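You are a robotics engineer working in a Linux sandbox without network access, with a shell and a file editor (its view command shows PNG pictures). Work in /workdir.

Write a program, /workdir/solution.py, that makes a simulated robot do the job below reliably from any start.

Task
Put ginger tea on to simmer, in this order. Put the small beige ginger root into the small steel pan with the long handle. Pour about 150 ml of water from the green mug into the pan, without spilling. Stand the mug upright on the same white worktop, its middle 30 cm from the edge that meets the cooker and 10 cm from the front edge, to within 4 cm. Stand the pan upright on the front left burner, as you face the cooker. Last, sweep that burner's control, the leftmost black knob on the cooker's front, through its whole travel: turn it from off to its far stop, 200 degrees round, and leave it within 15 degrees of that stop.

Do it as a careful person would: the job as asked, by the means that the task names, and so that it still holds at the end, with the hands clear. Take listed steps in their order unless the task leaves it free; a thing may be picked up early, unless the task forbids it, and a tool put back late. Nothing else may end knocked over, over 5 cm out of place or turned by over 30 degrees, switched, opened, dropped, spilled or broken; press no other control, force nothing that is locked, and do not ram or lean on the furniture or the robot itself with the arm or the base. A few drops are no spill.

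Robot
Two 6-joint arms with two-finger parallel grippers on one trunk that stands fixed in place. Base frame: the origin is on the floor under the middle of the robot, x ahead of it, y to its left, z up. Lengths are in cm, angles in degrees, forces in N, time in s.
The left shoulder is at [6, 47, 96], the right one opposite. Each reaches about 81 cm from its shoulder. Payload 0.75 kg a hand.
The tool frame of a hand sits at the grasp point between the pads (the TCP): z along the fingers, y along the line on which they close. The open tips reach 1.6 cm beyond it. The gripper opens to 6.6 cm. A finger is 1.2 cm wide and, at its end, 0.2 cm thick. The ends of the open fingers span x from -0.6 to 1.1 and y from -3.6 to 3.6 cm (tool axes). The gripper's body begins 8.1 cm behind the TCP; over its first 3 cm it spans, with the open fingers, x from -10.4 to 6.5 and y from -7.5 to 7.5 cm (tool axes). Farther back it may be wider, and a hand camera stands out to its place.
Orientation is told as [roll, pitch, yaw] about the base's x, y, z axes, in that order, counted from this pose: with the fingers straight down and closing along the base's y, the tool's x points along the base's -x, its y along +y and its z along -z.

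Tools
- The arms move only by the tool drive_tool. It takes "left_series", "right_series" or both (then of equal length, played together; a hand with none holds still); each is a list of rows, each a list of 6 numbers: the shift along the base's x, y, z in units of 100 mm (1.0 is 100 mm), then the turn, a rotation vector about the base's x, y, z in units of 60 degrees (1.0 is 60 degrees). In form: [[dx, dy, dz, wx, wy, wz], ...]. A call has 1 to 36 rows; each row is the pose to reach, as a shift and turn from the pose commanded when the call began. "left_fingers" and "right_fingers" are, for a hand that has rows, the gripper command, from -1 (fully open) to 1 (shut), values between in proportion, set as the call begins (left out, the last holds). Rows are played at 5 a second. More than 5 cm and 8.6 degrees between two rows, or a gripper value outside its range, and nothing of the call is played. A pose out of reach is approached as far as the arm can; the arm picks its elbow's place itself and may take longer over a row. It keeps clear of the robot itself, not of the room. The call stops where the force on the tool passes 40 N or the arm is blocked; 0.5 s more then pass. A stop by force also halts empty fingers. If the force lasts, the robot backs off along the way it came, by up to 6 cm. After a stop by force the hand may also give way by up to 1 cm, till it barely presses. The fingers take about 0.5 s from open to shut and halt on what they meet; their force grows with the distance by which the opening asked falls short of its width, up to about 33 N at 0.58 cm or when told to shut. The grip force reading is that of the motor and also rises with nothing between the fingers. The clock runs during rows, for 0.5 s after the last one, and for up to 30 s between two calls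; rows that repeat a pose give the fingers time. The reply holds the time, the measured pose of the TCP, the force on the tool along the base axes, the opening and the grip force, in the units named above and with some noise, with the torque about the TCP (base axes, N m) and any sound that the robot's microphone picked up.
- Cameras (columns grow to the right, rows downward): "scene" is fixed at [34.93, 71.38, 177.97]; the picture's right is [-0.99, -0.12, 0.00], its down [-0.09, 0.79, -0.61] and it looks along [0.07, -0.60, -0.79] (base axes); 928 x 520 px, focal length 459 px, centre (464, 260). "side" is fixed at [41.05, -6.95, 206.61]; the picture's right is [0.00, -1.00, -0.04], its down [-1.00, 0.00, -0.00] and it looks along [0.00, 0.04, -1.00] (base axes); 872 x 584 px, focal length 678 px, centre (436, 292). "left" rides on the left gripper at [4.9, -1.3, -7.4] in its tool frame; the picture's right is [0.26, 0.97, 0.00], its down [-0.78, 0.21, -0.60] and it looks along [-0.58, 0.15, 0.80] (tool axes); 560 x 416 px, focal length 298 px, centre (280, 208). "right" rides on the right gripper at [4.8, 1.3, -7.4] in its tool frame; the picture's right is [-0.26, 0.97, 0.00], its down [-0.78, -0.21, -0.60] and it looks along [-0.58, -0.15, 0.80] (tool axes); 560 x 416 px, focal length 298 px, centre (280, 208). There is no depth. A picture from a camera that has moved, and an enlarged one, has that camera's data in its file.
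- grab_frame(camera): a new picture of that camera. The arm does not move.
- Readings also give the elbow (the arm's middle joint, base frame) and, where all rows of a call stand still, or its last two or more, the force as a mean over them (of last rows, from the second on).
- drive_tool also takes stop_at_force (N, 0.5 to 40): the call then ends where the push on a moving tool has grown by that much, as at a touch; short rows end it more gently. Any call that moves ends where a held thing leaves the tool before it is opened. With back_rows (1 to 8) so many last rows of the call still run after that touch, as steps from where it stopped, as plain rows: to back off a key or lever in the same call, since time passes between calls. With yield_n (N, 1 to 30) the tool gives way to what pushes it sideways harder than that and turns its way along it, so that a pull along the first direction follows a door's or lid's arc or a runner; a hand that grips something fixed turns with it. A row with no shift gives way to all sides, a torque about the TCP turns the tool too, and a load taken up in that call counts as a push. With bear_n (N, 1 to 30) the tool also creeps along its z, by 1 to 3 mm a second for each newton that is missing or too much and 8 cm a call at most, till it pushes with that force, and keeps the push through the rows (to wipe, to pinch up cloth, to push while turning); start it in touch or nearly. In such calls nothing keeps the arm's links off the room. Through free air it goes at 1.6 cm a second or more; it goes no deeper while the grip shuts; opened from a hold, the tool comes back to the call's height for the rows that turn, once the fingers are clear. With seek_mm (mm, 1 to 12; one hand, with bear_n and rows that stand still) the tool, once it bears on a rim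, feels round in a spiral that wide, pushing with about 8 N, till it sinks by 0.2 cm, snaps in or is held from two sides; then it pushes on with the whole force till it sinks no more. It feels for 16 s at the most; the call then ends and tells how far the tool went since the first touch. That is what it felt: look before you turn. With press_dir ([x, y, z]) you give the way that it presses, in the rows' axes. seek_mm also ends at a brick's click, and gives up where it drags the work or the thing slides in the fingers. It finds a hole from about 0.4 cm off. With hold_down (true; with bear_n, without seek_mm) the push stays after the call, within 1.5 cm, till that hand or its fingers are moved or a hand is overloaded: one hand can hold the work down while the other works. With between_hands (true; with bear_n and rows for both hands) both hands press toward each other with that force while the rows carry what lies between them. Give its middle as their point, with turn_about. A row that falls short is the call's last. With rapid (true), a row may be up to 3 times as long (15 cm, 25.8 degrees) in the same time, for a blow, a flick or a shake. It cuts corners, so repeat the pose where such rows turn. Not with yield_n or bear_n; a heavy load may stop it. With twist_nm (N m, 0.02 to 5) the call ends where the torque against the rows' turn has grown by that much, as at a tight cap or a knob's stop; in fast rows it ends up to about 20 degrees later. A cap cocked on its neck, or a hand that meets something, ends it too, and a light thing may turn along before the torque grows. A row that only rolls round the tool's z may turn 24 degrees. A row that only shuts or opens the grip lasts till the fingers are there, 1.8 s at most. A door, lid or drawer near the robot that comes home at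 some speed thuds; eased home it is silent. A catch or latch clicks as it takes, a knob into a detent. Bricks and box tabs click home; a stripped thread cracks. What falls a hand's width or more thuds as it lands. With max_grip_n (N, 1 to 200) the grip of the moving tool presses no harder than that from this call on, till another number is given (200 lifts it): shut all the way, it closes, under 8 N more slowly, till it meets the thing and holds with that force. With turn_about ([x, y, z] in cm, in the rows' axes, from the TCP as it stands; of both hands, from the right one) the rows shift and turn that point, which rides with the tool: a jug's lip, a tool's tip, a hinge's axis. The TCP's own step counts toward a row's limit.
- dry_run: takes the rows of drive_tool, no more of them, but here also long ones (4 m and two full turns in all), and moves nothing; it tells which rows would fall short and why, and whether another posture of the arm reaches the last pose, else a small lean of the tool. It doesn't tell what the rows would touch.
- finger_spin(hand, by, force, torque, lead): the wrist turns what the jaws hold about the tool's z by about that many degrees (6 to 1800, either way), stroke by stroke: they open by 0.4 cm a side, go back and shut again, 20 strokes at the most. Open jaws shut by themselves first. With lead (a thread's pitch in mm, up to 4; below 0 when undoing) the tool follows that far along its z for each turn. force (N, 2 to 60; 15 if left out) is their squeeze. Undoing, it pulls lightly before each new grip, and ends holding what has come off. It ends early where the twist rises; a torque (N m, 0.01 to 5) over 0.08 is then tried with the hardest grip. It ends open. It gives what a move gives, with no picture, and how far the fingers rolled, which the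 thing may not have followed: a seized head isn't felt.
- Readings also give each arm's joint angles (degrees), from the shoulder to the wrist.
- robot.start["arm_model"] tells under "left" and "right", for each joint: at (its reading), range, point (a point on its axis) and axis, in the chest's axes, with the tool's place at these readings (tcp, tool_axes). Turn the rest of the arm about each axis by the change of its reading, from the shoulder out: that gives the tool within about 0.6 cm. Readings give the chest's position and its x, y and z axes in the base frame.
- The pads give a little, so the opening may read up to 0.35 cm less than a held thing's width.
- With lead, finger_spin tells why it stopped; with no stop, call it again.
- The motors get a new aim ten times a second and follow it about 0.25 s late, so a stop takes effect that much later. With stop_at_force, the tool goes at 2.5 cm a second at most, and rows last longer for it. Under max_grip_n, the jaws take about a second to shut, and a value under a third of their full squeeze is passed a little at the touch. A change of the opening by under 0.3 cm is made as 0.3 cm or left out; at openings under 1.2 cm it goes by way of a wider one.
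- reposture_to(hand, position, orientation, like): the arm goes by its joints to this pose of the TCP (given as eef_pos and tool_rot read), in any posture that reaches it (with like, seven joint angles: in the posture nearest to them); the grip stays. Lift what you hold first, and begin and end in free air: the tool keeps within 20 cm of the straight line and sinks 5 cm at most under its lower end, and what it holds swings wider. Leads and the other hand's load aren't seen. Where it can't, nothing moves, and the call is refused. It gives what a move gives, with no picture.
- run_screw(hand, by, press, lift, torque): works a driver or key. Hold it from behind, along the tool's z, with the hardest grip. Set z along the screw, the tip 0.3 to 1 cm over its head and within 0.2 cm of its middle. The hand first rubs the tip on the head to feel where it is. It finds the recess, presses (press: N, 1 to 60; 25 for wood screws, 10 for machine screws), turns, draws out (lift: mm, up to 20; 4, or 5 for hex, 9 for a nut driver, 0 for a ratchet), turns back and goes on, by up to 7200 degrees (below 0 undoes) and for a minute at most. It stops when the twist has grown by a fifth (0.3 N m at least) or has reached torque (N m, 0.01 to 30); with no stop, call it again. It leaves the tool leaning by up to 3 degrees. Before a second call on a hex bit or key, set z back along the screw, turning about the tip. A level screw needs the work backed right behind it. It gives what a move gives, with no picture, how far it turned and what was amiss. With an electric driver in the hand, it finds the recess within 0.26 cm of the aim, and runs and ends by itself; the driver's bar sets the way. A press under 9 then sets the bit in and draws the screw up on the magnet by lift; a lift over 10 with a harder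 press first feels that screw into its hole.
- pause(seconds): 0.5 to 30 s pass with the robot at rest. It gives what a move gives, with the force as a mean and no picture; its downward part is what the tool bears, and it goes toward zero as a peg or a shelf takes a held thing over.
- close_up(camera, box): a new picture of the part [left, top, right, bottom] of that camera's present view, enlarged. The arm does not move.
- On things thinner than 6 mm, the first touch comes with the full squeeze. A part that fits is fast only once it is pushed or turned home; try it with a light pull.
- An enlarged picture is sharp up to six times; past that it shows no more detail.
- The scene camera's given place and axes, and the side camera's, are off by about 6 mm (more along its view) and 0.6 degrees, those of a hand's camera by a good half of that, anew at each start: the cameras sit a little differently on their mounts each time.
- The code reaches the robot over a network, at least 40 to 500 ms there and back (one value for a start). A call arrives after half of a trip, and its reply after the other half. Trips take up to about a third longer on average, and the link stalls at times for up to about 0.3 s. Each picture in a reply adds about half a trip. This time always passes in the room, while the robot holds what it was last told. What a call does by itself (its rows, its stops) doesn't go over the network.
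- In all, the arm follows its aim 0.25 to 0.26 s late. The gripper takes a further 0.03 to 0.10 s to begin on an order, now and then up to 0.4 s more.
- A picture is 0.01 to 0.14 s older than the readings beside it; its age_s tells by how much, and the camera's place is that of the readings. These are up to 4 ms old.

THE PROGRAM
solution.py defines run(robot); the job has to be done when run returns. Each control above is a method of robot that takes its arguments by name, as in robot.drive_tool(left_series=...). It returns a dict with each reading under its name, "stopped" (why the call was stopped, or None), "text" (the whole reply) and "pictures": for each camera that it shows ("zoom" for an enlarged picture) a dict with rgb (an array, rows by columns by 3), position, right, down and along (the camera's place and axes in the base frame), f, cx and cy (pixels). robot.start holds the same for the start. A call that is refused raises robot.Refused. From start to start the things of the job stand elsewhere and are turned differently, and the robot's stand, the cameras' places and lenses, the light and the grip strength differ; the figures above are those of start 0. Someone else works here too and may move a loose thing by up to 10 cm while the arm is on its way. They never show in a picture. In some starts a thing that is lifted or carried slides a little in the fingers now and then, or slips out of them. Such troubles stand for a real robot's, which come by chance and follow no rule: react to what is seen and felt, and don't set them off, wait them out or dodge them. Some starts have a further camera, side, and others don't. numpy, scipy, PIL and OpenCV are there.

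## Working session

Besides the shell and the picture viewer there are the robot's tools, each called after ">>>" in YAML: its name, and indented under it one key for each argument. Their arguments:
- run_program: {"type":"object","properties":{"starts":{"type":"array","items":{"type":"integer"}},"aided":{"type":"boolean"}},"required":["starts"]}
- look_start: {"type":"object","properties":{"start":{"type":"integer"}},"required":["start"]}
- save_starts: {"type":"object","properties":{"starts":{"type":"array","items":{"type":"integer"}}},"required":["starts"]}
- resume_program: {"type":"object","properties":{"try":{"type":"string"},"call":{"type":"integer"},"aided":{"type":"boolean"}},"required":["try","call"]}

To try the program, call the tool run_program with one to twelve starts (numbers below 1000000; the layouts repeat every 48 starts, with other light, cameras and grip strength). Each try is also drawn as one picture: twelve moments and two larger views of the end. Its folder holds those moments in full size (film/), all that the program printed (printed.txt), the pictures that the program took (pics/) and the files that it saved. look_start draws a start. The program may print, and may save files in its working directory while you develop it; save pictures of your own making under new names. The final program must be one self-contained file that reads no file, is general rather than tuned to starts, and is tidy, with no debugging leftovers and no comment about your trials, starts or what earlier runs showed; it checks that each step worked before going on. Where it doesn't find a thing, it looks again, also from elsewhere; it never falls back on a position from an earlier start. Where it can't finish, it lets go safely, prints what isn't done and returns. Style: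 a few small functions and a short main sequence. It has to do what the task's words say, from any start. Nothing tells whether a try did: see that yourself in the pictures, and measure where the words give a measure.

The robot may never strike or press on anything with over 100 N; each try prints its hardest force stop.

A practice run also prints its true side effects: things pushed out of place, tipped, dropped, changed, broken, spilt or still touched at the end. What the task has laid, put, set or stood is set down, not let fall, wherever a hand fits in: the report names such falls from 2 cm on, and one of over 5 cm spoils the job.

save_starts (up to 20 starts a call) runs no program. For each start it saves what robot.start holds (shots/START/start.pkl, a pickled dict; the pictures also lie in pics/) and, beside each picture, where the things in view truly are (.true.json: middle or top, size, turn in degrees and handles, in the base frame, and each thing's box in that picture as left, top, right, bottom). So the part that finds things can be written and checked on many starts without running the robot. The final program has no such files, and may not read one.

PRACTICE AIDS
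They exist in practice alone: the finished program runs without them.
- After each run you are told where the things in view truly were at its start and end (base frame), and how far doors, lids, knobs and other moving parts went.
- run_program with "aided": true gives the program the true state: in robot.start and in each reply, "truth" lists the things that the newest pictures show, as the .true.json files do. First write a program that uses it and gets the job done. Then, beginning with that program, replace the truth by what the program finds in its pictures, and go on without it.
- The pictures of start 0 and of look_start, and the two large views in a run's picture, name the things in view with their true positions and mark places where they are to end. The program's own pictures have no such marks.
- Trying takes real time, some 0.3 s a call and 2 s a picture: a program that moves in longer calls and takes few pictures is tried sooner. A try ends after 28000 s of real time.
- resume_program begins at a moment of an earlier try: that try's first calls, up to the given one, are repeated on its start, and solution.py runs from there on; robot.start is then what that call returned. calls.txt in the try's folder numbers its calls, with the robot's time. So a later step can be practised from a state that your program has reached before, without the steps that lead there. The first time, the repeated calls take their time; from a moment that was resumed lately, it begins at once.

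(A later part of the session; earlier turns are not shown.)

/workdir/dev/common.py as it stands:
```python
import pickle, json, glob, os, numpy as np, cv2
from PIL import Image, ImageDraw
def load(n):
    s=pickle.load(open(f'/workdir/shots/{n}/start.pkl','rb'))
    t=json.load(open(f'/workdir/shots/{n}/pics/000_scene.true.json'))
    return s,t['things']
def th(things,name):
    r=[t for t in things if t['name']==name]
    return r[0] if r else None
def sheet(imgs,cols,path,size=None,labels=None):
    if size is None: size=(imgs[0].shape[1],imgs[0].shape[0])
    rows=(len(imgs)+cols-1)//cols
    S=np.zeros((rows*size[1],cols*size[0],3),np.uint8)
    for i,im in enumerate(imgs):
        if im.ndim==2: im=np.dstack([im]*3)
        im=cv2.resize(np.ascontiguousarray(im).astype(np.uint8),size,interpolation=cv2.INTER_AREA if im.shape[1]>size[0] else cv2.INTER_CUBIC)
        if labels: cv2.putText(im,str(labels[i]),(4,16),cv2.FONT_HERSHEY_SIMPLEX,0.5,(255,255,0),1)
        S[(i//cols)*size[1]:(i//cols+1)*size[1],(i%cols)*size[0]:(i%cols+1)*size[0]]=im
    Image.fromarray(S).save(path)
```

View /workdir/dev/a.png

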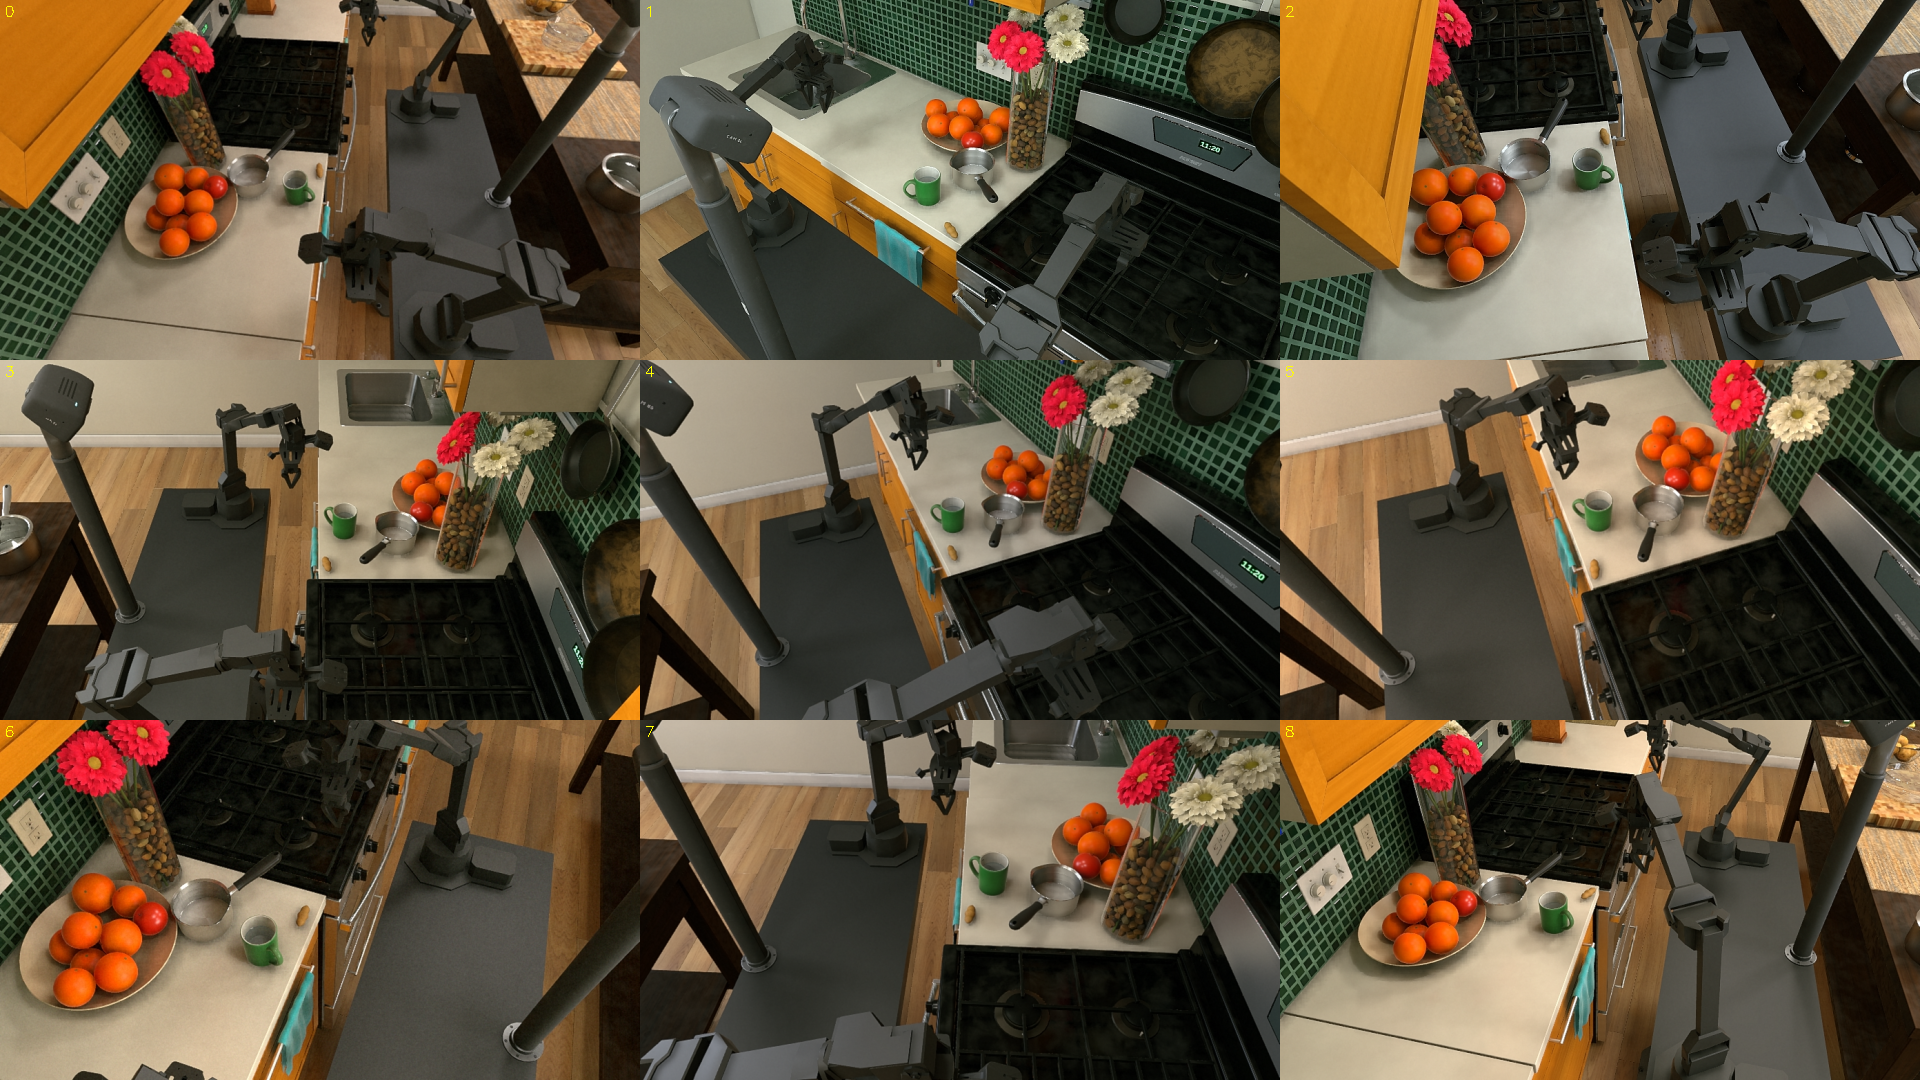

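View /workdir/dev/b.png

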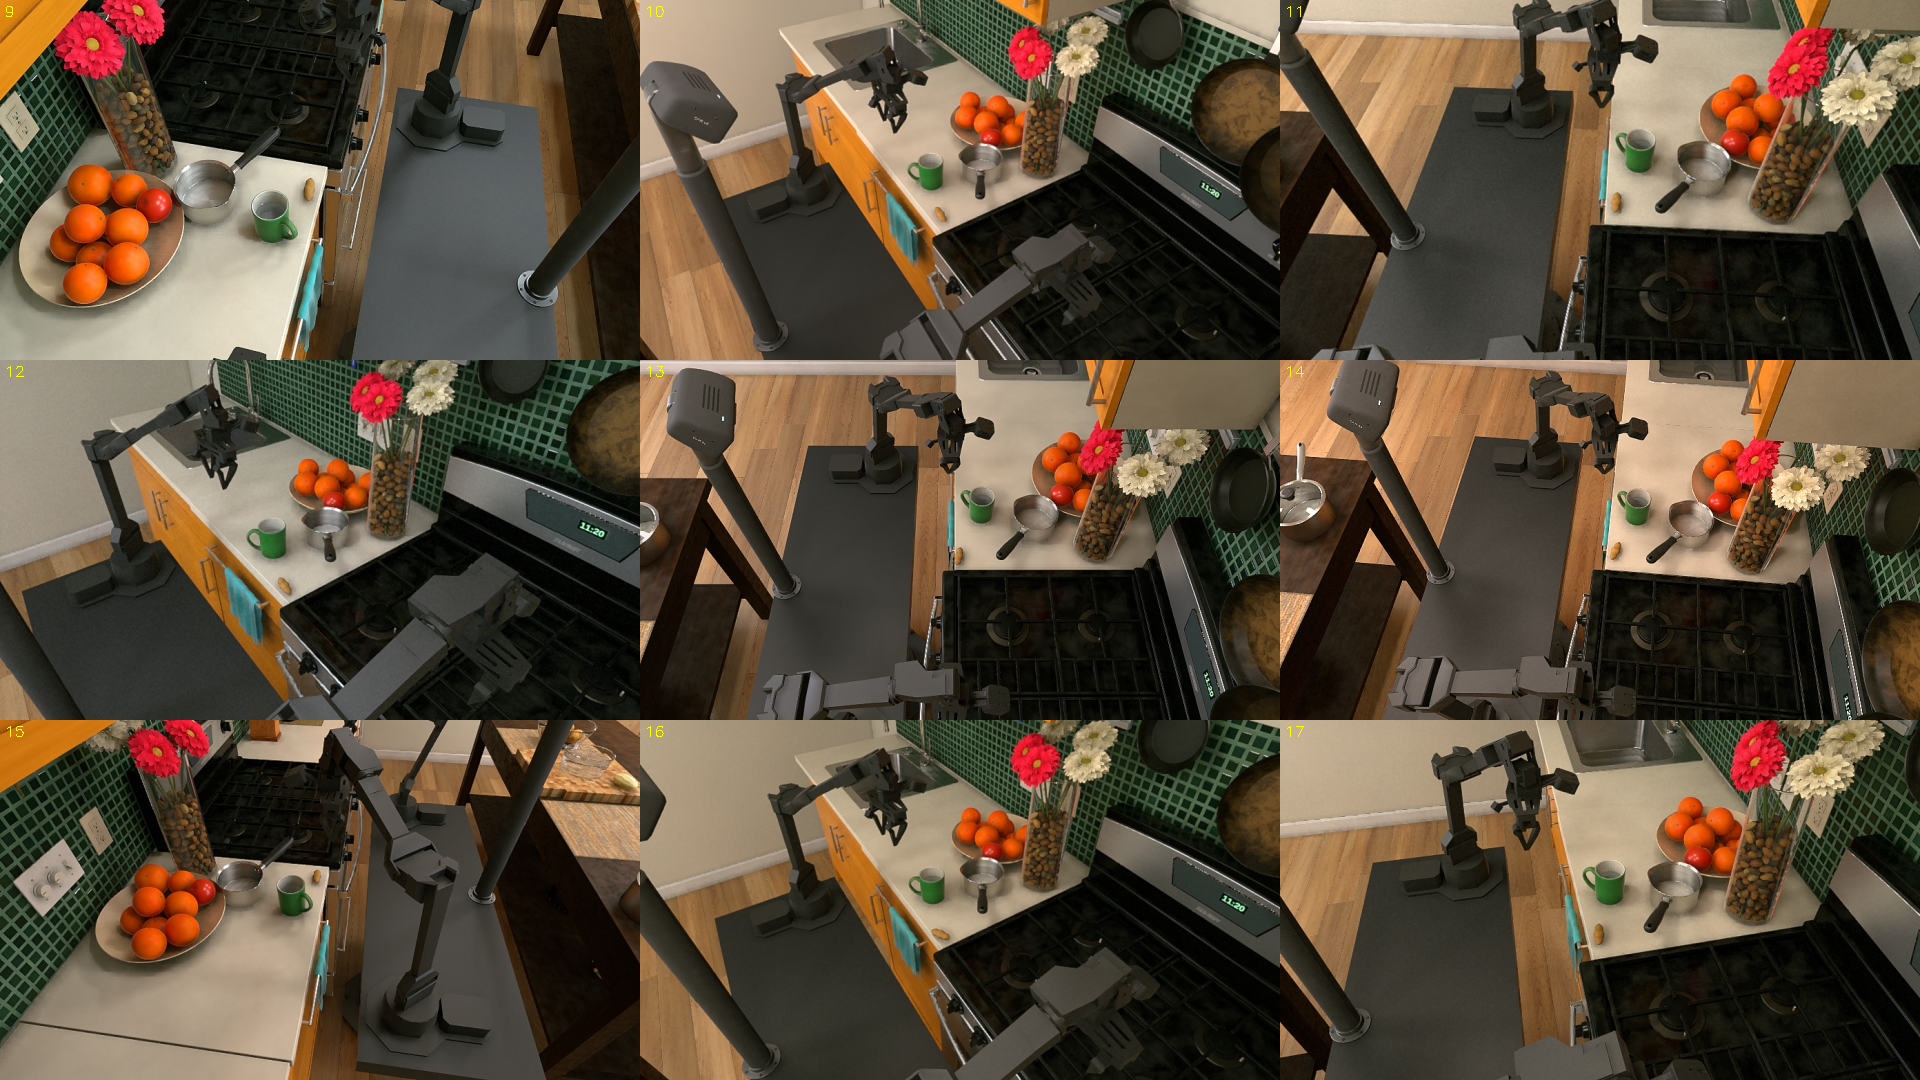

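>>> save_starts:
  starts: [20,21,22,23,24,25,26,27,28,29,30,31,32,33,34,35,36,37,38,39]

```text
shots/20: start.pkl, pics/000_scene.true.json, pics/000_right.true.json, pics/000_left.true.json, pics/000_side.true.json
shots/21: start.pkl, pics/000_scene.true.json, pics/000_right.true.json, pics/000_left.true.json, pics/000_side.true.json
shots/22: start.pkl, pics/000_scene.true.json, pics/000_right.true.json, pics/000_left.true.json, pics/000_side.true.json
shots/23: start.pkl, pics/000_scene.true.json, pics/000_right.true.json, pics/000_left.true.json, pics/000_side.true.json
shots/24: start.pkl, pics/000_scene.true.json, pics/000_right.true.json, pics/000_left.true.json, pics/000_side.true.json
shots/25: start.pkl, pics/000_scene.true.json, pics/000_right.true.json, pics/000_left.true.json, pics/000_side.true.json
shots/26: start.pkl, pics/000_scene.true.json, pics/000_right.true.json, pics/000_left.true.json, pics/000_side.true.json
shots/27: start.pkl, pics/000_scene.true.json, pics/000_right.true.json, pics/000_left.true.json, pics/000_side.true.json
shots/28: start.pkl, pics/000_scene.true.json, pics/000_right.true.json, pics/000_left.true.json, pics/000_side.true.json
shots/29: start.pkl, pics/000_scene.true.json, pics/000_right.true.json, pics/000_left.true.json, pics/000_side.true.json
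shots/30: start.pkl, pics/000_scene.true.json, pics/000_right.true.json, pics/000_left.true.json, pics/000_side.true.json
shots/31: start.pkl, pics/000_scene.true.json, pics/000_right.true.json, pics/000_left.true.json, pics/000_side.true.json
shots/32: start.pkl, pics/000_scene.true.json, pics/000_right.true.json, pics/000_left.true.json, pics/000_side.true.json
shots/33: start.pkl, pics/000_scene.true.json, pics/000_right.true.json, pics/000_left.true.json, pics/000_side.true.json
shots/34: start.pkl, pics/000_scene.true.json, pics/000_right.true.json, pics/000_left.true.json, pics/000_side.true.json
shots/35: start.pkl, pics/000_scene.true.json, pics/000_right.true.json, pics/000_left.true.json, pics/000_side.true.json
shots/36: start.pkl, pics/000_scene.true.json, pics/000_right.true.json, pics/000_left.true.json, pics/000_side.true.json
shots/37: start.pkl, pics/000_scene.true.json, pics/000_right.true.json, pics/000_left.true.json, pics/000_side.true.json
shots/38: start.pkl, pics/000_scene.true.json, pics/000_right.true.json, pics/000_left.true.json, pics/000_side.true.json
shots/39: start.pkl, pics/000_scene.true.json, pics/000_right.true.json, pics/000_left.true.json, pics/000_side.true.json
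```

>>> save_starts:
  starts: [40,41,42,43,44,45,46,47,48,49,50,1000,1001,5003,77777,123456,500001,900002,999999,31415]

```text
shots/40: start.pkl, pics/000_scene.true.json, pics/000_right.true.json, pics/000_left.true.json, pics/000_side.true.json
shots/41: start.pkl, pics/000_scene.true.json, pics/000_right.true.json, pics/000_left.true.json, pics/000_side.true.json
shots/42: start.pkl, pics/000_scene.true.json, pics/000_right.true.json, pics/000_left.true.json, pics/000_side.true.json
shots/43: start.pkl, pics/000_scene.true.json, pics/000_right.true.json, pics/000_left.true.json, pics/000_side.true.json
shots/44: start.pkl, pics/000_scene.true.json, pics/000_right.true.json, pics/000_left.true.json, pics/000_side.true.json
shots/45: start.pkl, pics/000_scene.true.json, pics/000_right.true.json, pics/000_left.true.json, pics/000_side.true.json
shots/46: start.pkl, pics/000_scene.true.json, pics/000_right.true.json, pics/000_left.true.json, pics/000_side.true.json
shots/47: start.pkl, pics/000_scene.true.json, pics/000_right.true.json, pics/000_left.true.json, pics/000_side.true.json
shots/48: start.pkl, pics/000_scene.true.json, pics/000_right.true.json, pics/000_left.true.json, pics/000_side.true.json
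shots/49: start.pkl, pics/000_scene.true.json, pics/000_right.true.json, pics/000_left.true.json, pics/000_side.true.json
shots/50: start.pkl, pics/000_scene.true.json, pics/000_right.true.json, pics/000_left.true.json, pics/000_side.true.json
shots/1000: start.pkl, pics/000_scene.true.json, pics/000_right.true.json, pics/000_left.true.json, pics/000_side.true.json
shots/1001: start.pkl, pics/000_scene.true.json, pics/000_right.true.json, pics/000_left.true.json, pics/000_side.true.json
shots/5003: start.pkl, pics/000_scene.true.json, pics/000_right.true.json, pics/000_left.true.json, pics/000_side.true.json
shots/77777: start.pkl, pics/000_scene.true.json, pics/000_right.true.json, pics/000_left.true.json, pics/000_side.true.json
shots/123456: start.pkl, pics/000_scene.true.json, pics/000_right.true.json, pics/000_left.true.json, pics/000_side.true.json
shots/500001: start.pkl, pics/000_scene.true.json, pics/000_right.true.json, pics/000_left.true.json, pics/000_side.true.json
shots/900002: start.pkl, pics/000_scene.true.json, pics/000_right.true.json, pics/000_left.true.json, pics/000_side.true.json
shots/999999: start.pkl, pics/000_scene.true.json, pics/000_right.true.json, pics/000_left.true.json, pics/000_side.true.json
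shots/31415: start.pkl, pics/000_scene.true.json, pics/000_right.true.json, pics/000_left.true.json, pics/000_side.true.json
```

```bash
cd /workdir && cat > dev/list2.py <<'EOF'
import sys; sys.path.insert(0,'/workdir/dev')
from common import *
np.set_printoptions(precision=1,suppress=True,linewidth=250)
for n in sorted(int(os.path.basename(p)) for p in glob.glob('/workdir/shots/*')):
    s,T=load(n)
    ring=np.array(th(T,'front left ring')['top']) if th(T,'front left ring') else np.array(th(T,'left worktop')['top'])+[2.5,-49.5,3.2]
    o=ring-[15.5,-17.5,3.2]
    g=th(T,'ginger root');p=th(T,'milk pan');m=th(T,'mug')
    sd=s['pictures'].get('side')
    print(n,'corner',o,'g',np.array(g['centre'])-o,g['yaw'],g['size'],'p',(np.array(p['centre'])-o)[:2],p['yaw'],'m',(np.array(m['centre'])-o)[:2],m['yaw'],'side',sd['position'] if sd else None,int(sd['f']),'L',np.array(s['left_eef_pos']),'R',np.array(s['right_eef_pos']))
EOF
python3 dev/list2.py
python3 -c "
import sys; sys.path.insert(0,'dev')
from common import *
ims=[load(n)[0]['pictures']['side']['rgb'] for n in range(1,13)]
sheet(ims,4,'dev/a.png',(480,321),list(range(1,13)))
"
```

```text
0 corner [41.  -9.  91.4] g [2.6 9.8 1. ] -80.0 [6.6, 2.8, 2.2] p [20.9 10.9] -125.0 m [ 7.4 21.9] 150.0 side [ 41.   -7.  206.6] 678 L [ 30.1  47.  115.8] R [ 30.  -47.  115.8]
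1 corner [31.  -9.  91.4] g [2.5 6.1 1. ] 70.0 [6.6, 2.8, 2.2] p [20.9 10.9] -125.0 m [ 7.4 21.9] 150.0 side [ 15.5 -17.4 203.6] 591 L [ 30.   47.  115.8] R [ 30.  -47.  115.8]
2 corner [ 36.  -14.   91.4] g [2.5 7.4 1. ] 97.0 [6.6, 2.8, 2.2] p [20.9 10.8] -125.0 m [ 7.5 21.9] 150.0 side [ 46.4 -31.1 198.3] 591 L [ 30.1  47.  119.7] R [ 29.9 -19.1 120. ]
3 corner [36.   6.  91.4] g [3.  5.7 1. ] -78.0 [6.6, 2.8, 2.2] p [20.9 10.9] -125.0 m [ 7.4 21.9] 150.0 side [ 41.1 -10.4 212.1] 665 L [ 29.2  20.1 120. ] R [ 30.1 -47.  115.8]
4 corner [31.   1.  91.4] g [4.  8.2 1. ] 86.0 [6.6, 2.8, 2.2] p [20.9 10.9] -125.0 m [ 7.4 21.9] 150.0 side [ 38.4  -8.2 210.3] 650 L [ 28.3  21.3 120. ] R [ 30.  -47.  115.8]
5 corner [31.   1.  91.4] g [2.6 5.4 1. ] -105.0 [6.6, 2.8, 2.2] p [20.9 10.9] -125.0 m [ 7.4 21.9] 150.0 side [ 68.  -15.6 202.9] 725 L [ 29.9  19.  119.9] R [ 30.1 -47.  115.8]
6 corner [ 31.  -19.   91.4] g [3.6 8.8 1. ] 92.0 [6.6, 2.8, 2.2] p [20.9 10.8] -125.0 m [ 7.4 21.9] 150.0 side [ 35.4 -29.9 202.3] 606 L [ 30.1  47.  119.8] R [ 29.5 -19.7 119.9]
7 corner [31.   1.  91.4] g [3.1 9.7 1. ] -99.0 [6.6, 2.8, 2.2] p [20.9 10.9] -125.0 m [ 7.4 21.9] 150.0 side [ 30.2  37.7 207.2] 605 L [ 27.8  22.1 120. ] R [ 30.1 -47.  115.8]
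8 corner [41.  -9.  91.4] g [2.6 6.  1. ] 64.0 [6.6, 2.8, 2.2] p [20.9 10.9] -125.0 m [ 7.4 21.9] 150.0 side [ 29.1   0.3 206. ] 564 L [ 25.5  13.9 120. ] R [ 30.1 -47.  115.8]
9 corner [ 31.  -19.   91.4] g [3.2 9.1 1. ] -83.0 [6.6, 2.8, 2.2] p [20.9 10.9] -125.0 m [ 7.4 21.9] 150.0 side [ 39.4 -31.9 201.3] 595 L [ 30.   47.  115.9] R [ 27.4 -22.6 120. ]
10 corner [31.   1.  91.4] g [3.8 6.3 1. ] 84.0 [6.6, 2.8, 2.2] p [20.9 10.9] -125.0 m [ 7.4 21.9] 150.0 side [ 32.4 -14.2 209.3] 680 L [ 28.   21.7 120. ] R [ 30.1 -47.  115.8]
11 corner [31.   1.  91.4] g [3.2 6.7 1. ] -93.0 [6.6, 2.8, 2.2] p [20.9 10.9] -125.0 m [ 7.4 21.9] 150.0 side [ 34.2  30.8 209.1] 575 L [ 30.4  18.3 119.9] R [ 30.  -47.  115.8]
12 corner [31.   1.  91.4] g [2.8 5.8 1. ] 82.0 [6.6, 2.8, 2.2] p [20.9 10.9] -125.0 m [ 7.4 21.9] 150.0 side [ 33.1 -26.9 205.7] 692 L [ 27.   22.9 120. ] R [ 30.  -47.1 115.8]
13 corner [31.   1.  91.4] g [1.7 4.7 1. ] -99.0 [6.6, 2.8, 2.2] p [20.9 10.9] -125.0 m [ 7.4 21.9] 150.0 side [ 56.  -20.3 205.3] 743 L [ 30.  19. 120.] R [ 30.1 -47.  115.8]
14 corner [31.   1.  91.4] g [3.3 6.7 1. ] 72.0 [6.6, 2.8, 2.2] p [20.9 10.9] -125.0 m [ 7.4 21.9] 150.0 side [ 43.1   2.2 211.2] 570 L [ 29.6  19.6 119.9] R [ 30.  -47.  115.9]
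15 corner [31.   1.  91.4] g [3.8 7.1 1. ] 94.0 [6.6, 2.8, 2.2] p [20.9 10.9] -125.0 m [ 7.4 21.9] 150.0 side [  8.9 -11.  207. ] 592 L [ 28.3  21.4 120. ] R [ 30.  -47.  115.8]
16 corner [31.   1.  91.4] g [2.4 4.7 1. ] -65.0 [6.6, 2.8, 2.2] p [20.9 10.9] -125.0 m [ 7.4 21.9] 150.0 side [ 36.4  40.5 206.2] 568 L [ 28.4  21.2 120. ] R [ 30.  -47.  115.9]
17 corner [36.   1.  91.4] g [3.3 7.2 1. ] 78.0 [6.6, 2.8, 2.2] p [20.9 10.9] -125.0 m [ 7.4 21.9] 150.0 side [ 37.2  41.9 205.9] 599 L [ 25.1  14.6 120. ] R [ 30.  -47.  115.8]
18 corner [31.   1.  91.4] g [2.8 7.  1. ] 116.0 [6.6, 2.8, 2.2] p [20.9 10.9] -125.0 m [ 7.4 21.9] 150.0 side [ 45.5  36.  206.9] 505 L [ 28.4  21.2 120. ] R [ 30.1 -47.  115.8]
19 corner [31.   1.  91.4] g [ 2.7 10.   1. ] 77.0 [6.6, 2.8, 2.2] p [20.9 10.9] -125.0 m [ 7.4 21.9] 150.0 side [ 36.8   0.7 211.3] 687 L [ 29.2  20.1 120. ] R [ 30.1 -47.  115.9]
20 corner [36.   1.  91.4] g [ 3.5 10.9  1. ] -85.0 [6.6, 2.8, 2.2] p [20.9 10.9] -125.0 m [ 7.4 21.9] 150.0 side [ 43.    0.7 211.4] 561 L [ 30.1  18.7 120. ] R [ 30.  -47.  115.8]
21 corner [36.   6.  91.4] g [2.3 5.3 1. ] -90.0 [6.6, 2.8, 2.2] p [20.9 10.9] -125.0 m [ 7.4 21.9] 150.0 side [ 48.5  27.9 212.1] 588 L [ 28.8  20.6 119.9] R [ 30.1 -47.  115.8]
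22 corner [41.  -9.  91.4] g [ 2.7 10.2  1. ] -77.0 [6.6, 2.8, 2.2] p [20.9 10.9] -125.0 m [ 7.4 21.9] 150.0 side [ 40.4 -26.8 202.6] 688 L [ 30.   47.  115.8] R [ 30.  -47.  115.9]
23 corner [31.   6.  91.4] g [ 2.2 10.6  1. ] -69.0 [6.6, 2.8, 2.2] p [20.9 10.9] -125.0 m [ 7.4 21.9] 150.0 side [ 18.9  -5.1 211.9] 624 L [ 30.   29.1 120. ] R [ 30.1 -47.  115.9]
24 corner [31.  -9.  91.4] g [2.2 5.7 1. ] -86.0 [6.6, 2.8, 2.2] p [20.9 10.9] -125.0 m [ 7.4 21.9] 150.0 side [ -4.4   3.3 199.4] 666 L [ 30.1  47.  115.8] R [ 30.1 -47.  115.8]
25 corner [41.  -9.  91.4] g [ 2.6 10.6  1. ] -80.0 [6.6, 2.8, 2.2] p [20.9 10.9] -125.0 m [ 7.4 21.9] 150.0 side [ 26.2  17.3 204.4] 635 L [ 30.1  47.  115.8] R [ 30.  -47.1 115.8]
26 corner [31.   1.  91.4] g [2.7 7.1 1. ] -106.0 [6.6, 2.8, 2.2] p [20.9 10.9] -125.0 m [ 7.4 21.9] 150.0 side [ 44.3  22.2 210.1] 557 L [ 29.9  19.1 120. ] R [ 30.  -47.  115.9]
27 corner [36.  -4.  91.4] g [2.2 8.4 1. ] -72.0 [6.6, 2.8, 2.2] p [20.9 10.9] -125.0 m [ 7.4 21.9] 150.0 side [ 21.3  28.9 204.9] 549 L [ 30.3  18.4 120. ] R [ 30.1 -47.  115.8]
28 corner [31.   1.  91.4] g [2.6 5.  1. ] 97.0 [6.6, 2.8, 2.2] p [20.9 10.9] -125.0 m [ 7.4 21.9] 150.0 side [ 39.8   1.3 211.3] 560 L [ 29.6  19.6 119.9] R [ 30.  -47.  115.8]
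29 corner [36.   6.  91.4] g [1.8 5.  1. ] -84.0 [6.6, 2.8, 2.2] p [20.9 10.9] -125.0 m [ 7.4 21.9] 150.0 side [ 49.2 -23.9 208. ] 691 L [ 28.4  21.2 120. ] R [ 30.1 -47.  115.8]
30 corner [41.  -9.  91.4] g [3.2 6.2 1. ] -79.0 [6.6, 2.8, 2.2] p [20.9 10.9] -125.0 m [ 7.4 21.9] 150.0 side [ 48.  -29.8 201.4] 623 L [ 30.   46.9 115.8] R [ 30.1 -47.1 115.8]
31 corner [36.   6.  91.4] g [2.6 4.8 1. ] 86.0 [6.6, 2.8, 2.2] p [20.9 10.9] -125.0 m [ 7.4 21.9] 150.0 side [ 46.3  17.6 213.6] 690 L [ 29.1  20.2 120. ] R [ 30.1 -47.  115.9]
32 corner [31.   1.  91.4] g [3.3 6.9 1. ] -84.0 [6.6, 2.8, 2.2] p [20.9 10.9] -125.0 m [ 7.4 21.9] 150.0 side [ 23.3 -14.  208.9] 632 L [ 29.6  19.6 120. ] R [ 30.1 -47.  115.9]
33 corner [31.   1.  91.4] g [1.8 8.2 1. ] 88.0 [6.6, 2.8, 2.2] p [20.9 10.9] -125.0 m [ 7.4 21.9] 150.0 side [ 33.9  15.6 211.3] 775 L [ 27.7  22.2 120. ] R [ 30.  -47.  115.8]
34 corner [31.   1.  91.4] g [2.6 5.7 1. ] 113.0 [6.6, 2.8, 2.2] p [20.9 10.9] -125.0 m [ 7.4 21.9] 150.0 side [ 35.9  41.  206.1] 580 L [ 26.7  23.3 120. ] R [ 30.1 -47.  115.8]
35 corner [31.   1.  91.4] g [3.5 9.3 1. ] 101.0 [6.6, 2.8, 2.2] p [20.9 10.9] -125.0 m [ 7.4 21.9] 150.0 side [ 14.4 -11.8 208. ] 600 L [ 26.8  23.2 120. ] R [ 30.  -47.  115.8]
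36 corner [41.  -9.  91.4] g [2.8 7.2 1. ] -97.0 [6.6, 2.8, 2.2] p [20.9 10.9] -125.0 m [ 7.4 21.9] 150.0 side [ 12.1 -11.8 200.8] 574 L [ 25.7  13.6 120. ] R [ 30.  -47.  115.8]
37 corner [36.  -4.  91.4] g [2.2 8.6 1. ] -107.0 [6.6, 2.8, 2.2] p [20.9 10.9] -125.0 m [ 7.4 21.9] 150.0 side [ 30.5  -1.3 208.9] 670 L [ 29.4  19.9 120. ] R [ 30.  -47.1 115.8]
38 corner [36.   6.  91.4] g [2.5 5.1 1. ] 111.0 [6.6, 2.8, 2.2] p [20.9 10.9] -125.0 m [ 7.4 21.9] 150.0 side [ 29.6  25.8 212.6] 544 L [ 28.6  20.9 120. ] R [ 30.  -47.  115.8]
39 corner [36.   6.  91.4] g [3.1 6.6 1. ] 74.0 [6.6, 2.8, 2.2] p [20.9 10.9] -125.0 m [ 7.4 21.9] 150.0 side [ 42.3  22.9 213.3] 798 L [ 27.7  22.1 120. ] R [ 30.  -47.  115.8]
40 corner [31.   1.  91.4] g [ 3.5 10.4  1. ] -84.0 [6.6, 2.8, 2.2] p [20.9 10.9] -125.0 m [ 7.4 21.9] 150.0 side [ 38.5  27.6 209.7] 484 L [ 29.5  19.7 119.9] R [ 30.  -47.  115.8]
41 corner [36.   6.  91.4] g [2.7 3.1 1. ] 117.0 [6.6, 2.8, 2.2] p [20.9 10.9] -125.0 m [ 7.4 21.9] 150.0 side [ 23.3 -14.6 209.9] 630 L [ 30.1  29.1 120.1] R [ 30.  -47.  115.8]
42 corner [36.   6.  91.4] g [3.1 7.9 1. ] -96.0 [6.6, 2.8, 2.2] p [20.9 10.9] -125.0 m [ 7.4 21.9] 150.0 side [ 36.1  46.3 207.7] 606 L [ 31.1  28.1 120. ] R [ 30.1 -47.  115.8]
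43 corner [31.  -4.  91.4] g [2.3 8.2 1. ] -112.0 [6.6, 2.8, 2.2] p [20.9 10.9] -125.0 m [ 7.4 21.9] 150.0 side [ 37.8 -26.9 204.1] 644 L [ 29.8  19.2 120. ] R [ 30.1 -47.  115.8]
44 corner [36.   1.  91.4] g [3.4 3.  1. ] 102.0 [6.6, 2.8, 2.2] p [20.9 10.9] -125.0 m [ 7.4 21.9] 150.0 side [ 25.1 -19.1 207.3] 630 L [ 27.3  22.6 120. ] R [ 30.  -47.  115.9]
45 corner [31.  -9.  91.4] g [3.6 8.4 1. ] 88.0 [6.6, 2.8, 2.2] p [20.9 10.9] -125.0 m [ 7.4 21.9] 150.0 side [  6.1  -1.  203.1] 640 L [ 30.   47.  115.8] R [ 30.1 -47.  115.8]
46 corner [ 36.  -14.   91.4] g [3.3 7.1 1. ] -94.0 [6.6, 2.8, 2.2] p [20.9 10.8] -125.0 m [ 7.5 21.9] 150.0 side [ 30.4  -7.3 204.3] 721 L [ 30.1  47.  119.7] R [ 26.  -13.  119.9]
47 corner [31.   1.  91.4] g [2.9 6.7 1. ] -114.0 [6.6, 2.8, 2.2] p [20.9 10.9] -125.0 m [ 7.4 21.9] 150.0 side [ 41.8  -9.1 209.9] 680 L [ 27.8  22.  120. ] R [ 30.  -47.  115.9]
48 corner [41.  -9.  91.4] g [2.6 9.8 1. ] -80.0 [6.6, 2.8, 2.2] p [20.9 10.9] -125.0 m [ 7.4 21.9] 150.0 side [ 41.6  -9.9 206.3] 605 L [ 30.   47.  115.8] R [ 30.  -47.  115.8]
49 corner [31.  -9.  91.4] g [2.5 6.1 1. ] 70.0 [6.6, 2.8, 2.2] p [20.9 10.9] -125.0 m [ 7.4 21.9] 150.0 side [  0.7   5.7 201.6] 685 L [ 30.1  47.  115.8] R [ 30.1 -47.  115.8]
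50 corner [ 36.  -14.   91.4] g [2.5 7.4 1. ] 97.0 [6.6, 2.8, 2.2] p [20.9 10.8] -125.0 m [ 7.5 21.9] 150.0 side [ 30.8 -29.8 198.9] 685 L [ 30.1  47.  119.7] R [ 29.6 -19.5 120. ]
1000 corner [31.   1.  91.4] g [ 3.5 10.4  1. ] -84.0 [6.6, 2.8, 2.2] p [20.9 10.9] -125.0 m [ 7.4 21.9] 150.0 side [ 42.2   4.1 211.4] 585 L [ 28.3  21.3 119.9] R [ 30.  -47.  115.8]
1001 corner [36.   6.  91.4] g [2.7 3.1 1. ] 117.0 [6.6, 2.8, 2.2] p [20.9 10.9] -125.0 m [ 7.4 21.9] 150.0 side [ 42.2  -1.9 213.3] 662 L [ 30.1  29.2 120.1] R [ 30.1 -47.  115.8]
5003 corner [31.   1.  91.4] g [3.2 6.7 1. ] -93.0 [6.6, 2.8, 2.2] p [20.9 10.9] -125.0 m [ 7.4 21.9] 150.0 side [ 32.4  21.8 210.8] 771 L [ 29.4  19.9 120. ] R [ 30.1 -47.  115.8]
31415 corner [31.   6.  91.4] g [ 2.2 10.6  1. ] -69.0 [6.6, 2.8, 2.2] p [20.9 10.9] -125.0 m [ 7.4 21.9] 150.0 side [ 42.6  -6.5 212.5] 699 L [ 30.   29.2 120. ] R [ 30.  -47.  115.8]
77777 corner [36.   1.  91.4] g [3.3 7.2 1. ] 78.0 [6.6, 2.8, 2.2] p [20.9 10.9] -125.0 m [ 7.4 21.9] 150.0 side [ 32.5  27.6 209.7] 525 L [ 27.1  22.9 120. ] R [ 30.  -47.  115.8]
123456 corner [41.  -9.  91.4] g [2.6 9.8 1. ] -80.0 [6.6, 2.8, 2.2] p [20.9 10.9] -125.0 m [ 7.4 21.9] 150.0 side [ 31.4  -2.2 206.3] 595 L [ 25.3  14.1 120. ] R [ 30.  -47.  115.8]
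500001 corner [31.   1.  91.4] g [1.8 8.2 1. ] 88.0 [6.6, 2.8, 2.2] p [20.9 10.9] -125.0 m [ 7.4 21.9] 150.0 side [ 37.5  48.5 203. ] 457 L [ 29.9  19.  119.9] R [ 30.  -47.  115.8]
900002 corner [ 36.  -14.   91.4] g [2.5 7.4 1. ] 97.0 [6.6, 2.8, 2.2] p [20.9 10.8] -125.0 m [ 7.5 21.9] 150.0 side [ 42.   35.6 199.6] 604 L [ 30.1  47.  119.7] R [ 29.5 -19.7 120. ]
999999 corner [31.   1.  91.4] g [3.8 7.1 1. ] 94.0 [6.6, 2.8, 2.2] p [20.9 10.9] -125.0 m [ 7.4 21.9] 150.0 side [ 42.6 -17.9 208.2] 660 L [ 27.7  22.1 120. ] R [ 30.  -47.  115.9]
```

View /workdir/dev/a.png

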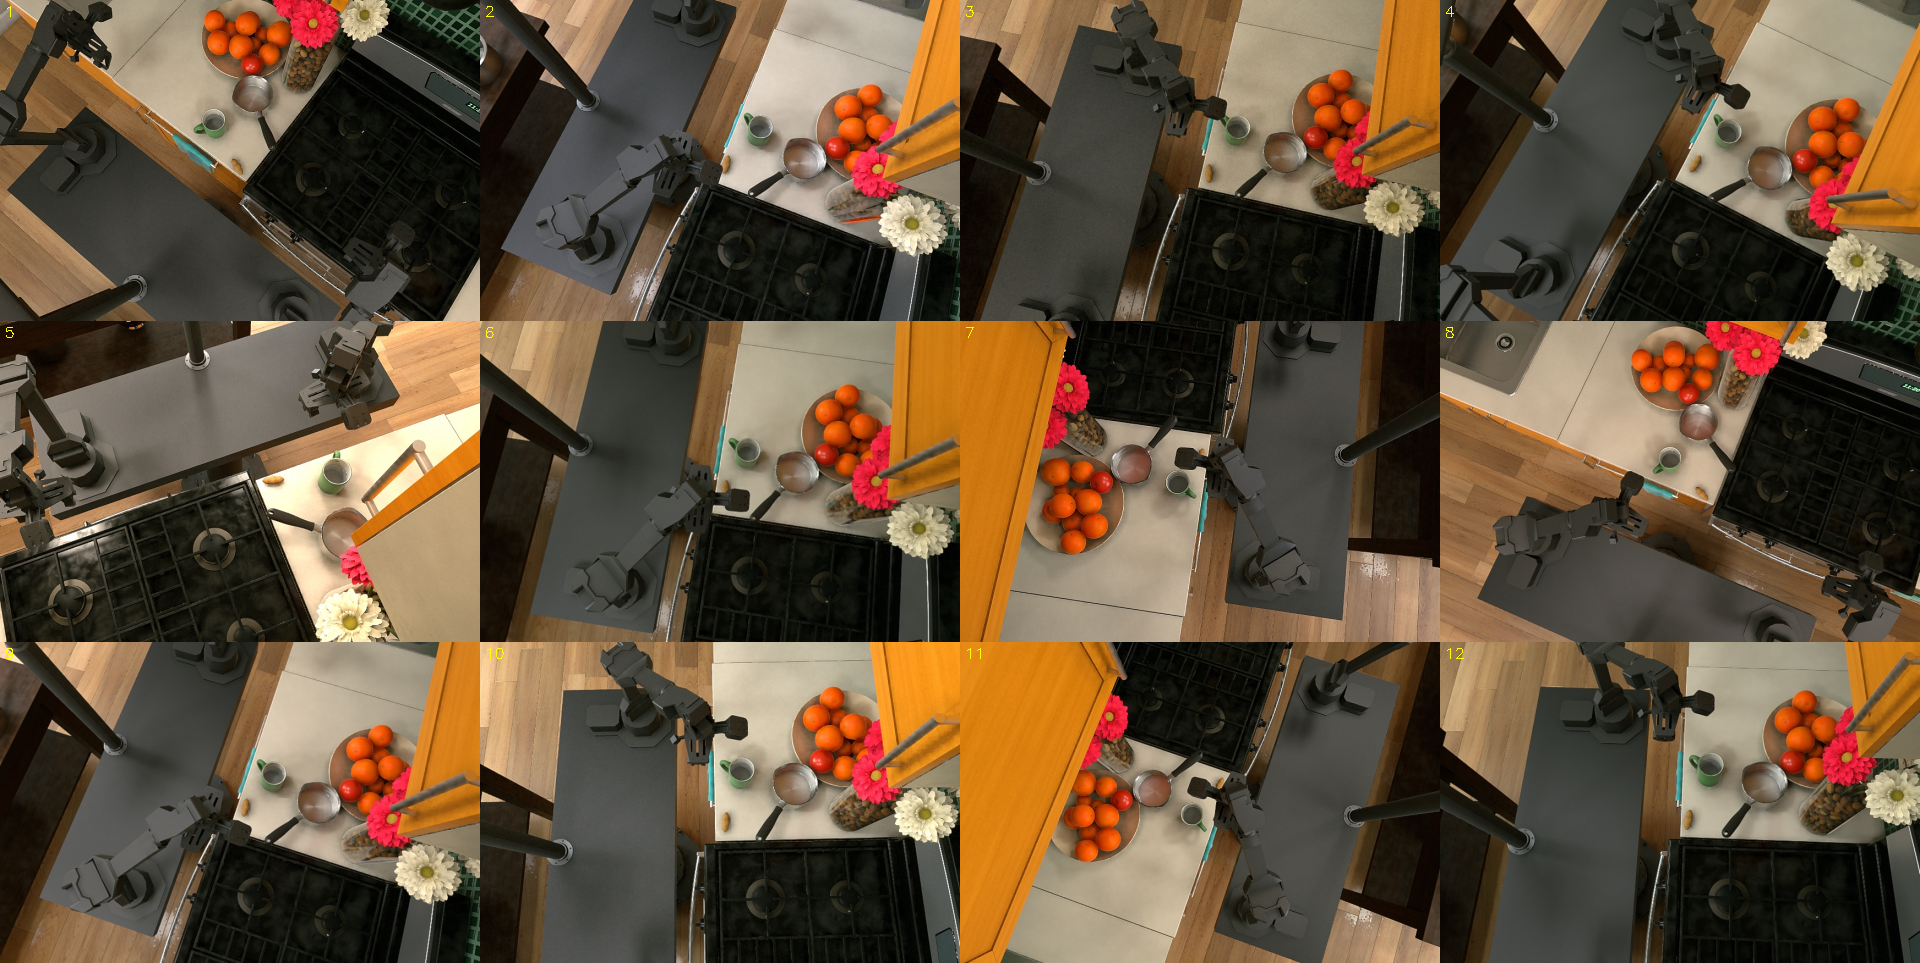

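```bash
cd /workdir && cat > dev/lib0.py <<'EOF'
import numpy as np, cv2, json, pickle, time
from scipy.spatial.transform import Rotation as Rot
from PIL import Image
np.set_printoptions(precision=2,suppress=True,linewidth=200)
R0=np.diag([-1.,1.,-1.])
def unit(v):
    v=np.asarray(v,float); return v/np.linalg.norm(v)
def rot(axis,deg): return Rot.from_rotvec(unit(axis)*np.radians(deg)).as_matrix()
def frame(z,y):
    z=unit(z); y=np.asarray(y,float); y=unit(y-z*(y@z)); return np.column_stack([np.cross(y,z),y,z])
def rpy(R): return Rot.from_matrix(R@R0.T).as_euler('xyz',degrees=True)
def from_rpy(a): return Rot.from_euler('xyz',a,degrees=True).as_matrix()@R0
class Bot:
    def __init__(s,robot):
        s.r=robot; s.last=dict(robot.start); s.n=0
    def upd(s,rep):
        s.last.update(rep); s.rep=rep; return rep
    def pose(s,h): return np.array(s.last[h+'_eef_pos'],float),from_rpy(s.last[h+'_tool_rot'])
    def show(s,h,tag=''):
        L=s.last
        print(tag,'t',L['t'],h,L[h+'_eef_pos'],L[h+'_tool_rot'],'F',L[h+'_wrist_force'],'T',L[h+'_ft_torque'],'w',L[h+'_grip_width'],L[h+'_gripper_force'],'q',L[h+'_joint angles'],'stop',L.get('stopped'))
    def shift(s,h,d,w=(0,0,0),step=3.0,astep=7.0,hold=0,grip=None,**kw):
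        d=np.asarray(d,float); w=np.asarray(w,float)
        n=max(1,int(np.ceil(max(np.linalg.norm(d)/step,np.linalg.norm(w)/astep))))
        k=int(np.ceil(n/(36-hold))); m=int(np.ceil(n/k))
        for j in range(k):
            rows=[list(map(float,np.r_[d/k/10,w/k/60]*(i+1)/m)) for i in range(m)]
            if j==k-1: rows+=[rows[-1]]*hold
            a={h+'_series':rows}
            if grip is not None: a[h+'_fingers']=grip
            rep=s.upd(s.r.drive_tool(**a,**kw))
            if rep['stopped']: print('STOP',rep['stopped']); break
        return rep
    def go(s,h,p=None,R=None,fix=0,**kw):
        for i in range(1+fix):
            p0,Rc=s.pose(h)
            d=np.zeros(3) if p is None else np.asarray(p,float)-p0
            w=np.zeros(3) if R is None else Rot.from_matrix(R@Rc.T).as_rotvec(degrees=True)
            rep=s.shift(h,d,w,**kw)
            if rep['stopped']: break
        return rep
    def grip(s,h,g,n=4,**kw):
        return s.upd(s.r.drive_tool(**{h+'_series':[[0]*6]*n,h+'_fingers':g},**kw))
    def pic(s,cam,name=None):
        rep=s.upd(s.r.grab_frame(camera=cam)); p=rep['pictures'][cam]
        if name: s.save(p,name)
        return p
    def zoom(s,cam,box,name=None):
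        rep=s.upd(s.r.close_up(camera=cam,box=[int(round(b)) for b in box])); p=rep['pictures']['zoom']
        if name: s.save(p,name)
        return p
    def save(s,p,name):
        pickle.dump({'pic':p,'state':{k:v for k,v in s.last.items() if k not in('pictures','arm_model')}},open(name+'.pkl','wb'))
        Image.fromarray(np.asarray(p['rgb'])).save(name+'.png')
    def truth(s,name):
        T=s.last['truth']
        if isinstance(T,dict): T=T.get('things',T)
        for t in T:
            if t['name']==name: return t
def proj(pic,P):
    d=np.asarray(P,float)-pic['position']; z=d@pic['along']
    return np.stack([pic['cx']+pic['f']*(d@pic['right'])/z,pic['cy']+pic['f']*(d@pic['down'])/z],-1)
def boxat(pic,P,r,aspect=1.0):
    u,v=proj(pic,P); s=r*pic['f']/((np.asarray(P,float)-pic['position'])@pic['along'])
    H,W=pic['rgb'].shape[:2]
    return [max(0,u-s*aspect),max(0,v-s),min(W,u+s*aspect),min(H,v+s)]
EOF
cat > dev/mk.sh <<'EOF'
#!/bin/bash
cd /workdir; cat "$@" > solution.py; python3 -m py_compile solution.py && echo built
EOF
chmod +x dev/mk.sh
cat > dev/e1.py <<'EOF'
def run(robot):
    b=Bot(robot)
    print(robot.start.keys()); print(json.dumps(robot.start['truth'])[:3000])
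    P=robot.start['pictures']
    for cam in('scene','side'):
        for nm in('mug','milk pan','front left knob'):
            t=b.truth(nm)
            z=b.zoom(cam,boxat(P[cam],t['centre'],16 if 'pan' in nm else 8),f'{cam}_{nm.split()[-1]}')
            print(cam,nm,z['rgb'].shape,z['f'],z['cx'],z['cy'])
    print(b.rep['text'])
    m=np.array(b.truth('mug')['centre']); k=np.array(b.truth('front left knob')['centre'])
    rep=b.go('left',m+[-4,8,16],rot([0,0,1],-40)@R0); print(rep['text']); print(rep.keys(), rep['pictures'].keys())
    b.show('left'); b.pic('left','L1')
    b.go('left',m+[-1,2,12],rot([0,0,1],-40)@rot([0,1,0],15)@R0); b.show('left'); b.pic('left','L2')
    b.go('right',k+[-8,0,25],R0); b.show('right'); b.pic('right','R1')
    b.go('right',k+[-6,0,6],R0); b.show('right'); b.pic('right','R2')
    b.go('right',k+[-5,0,4],rot([0,1,0],-35)@R0); b.show('right'); b.pic('right','R3')
    b.pic('scene','S1');b.pic('side','S2')
EOF
dev/mk.sh dev/lib0.py dev/e1.py
```

```text
built
```

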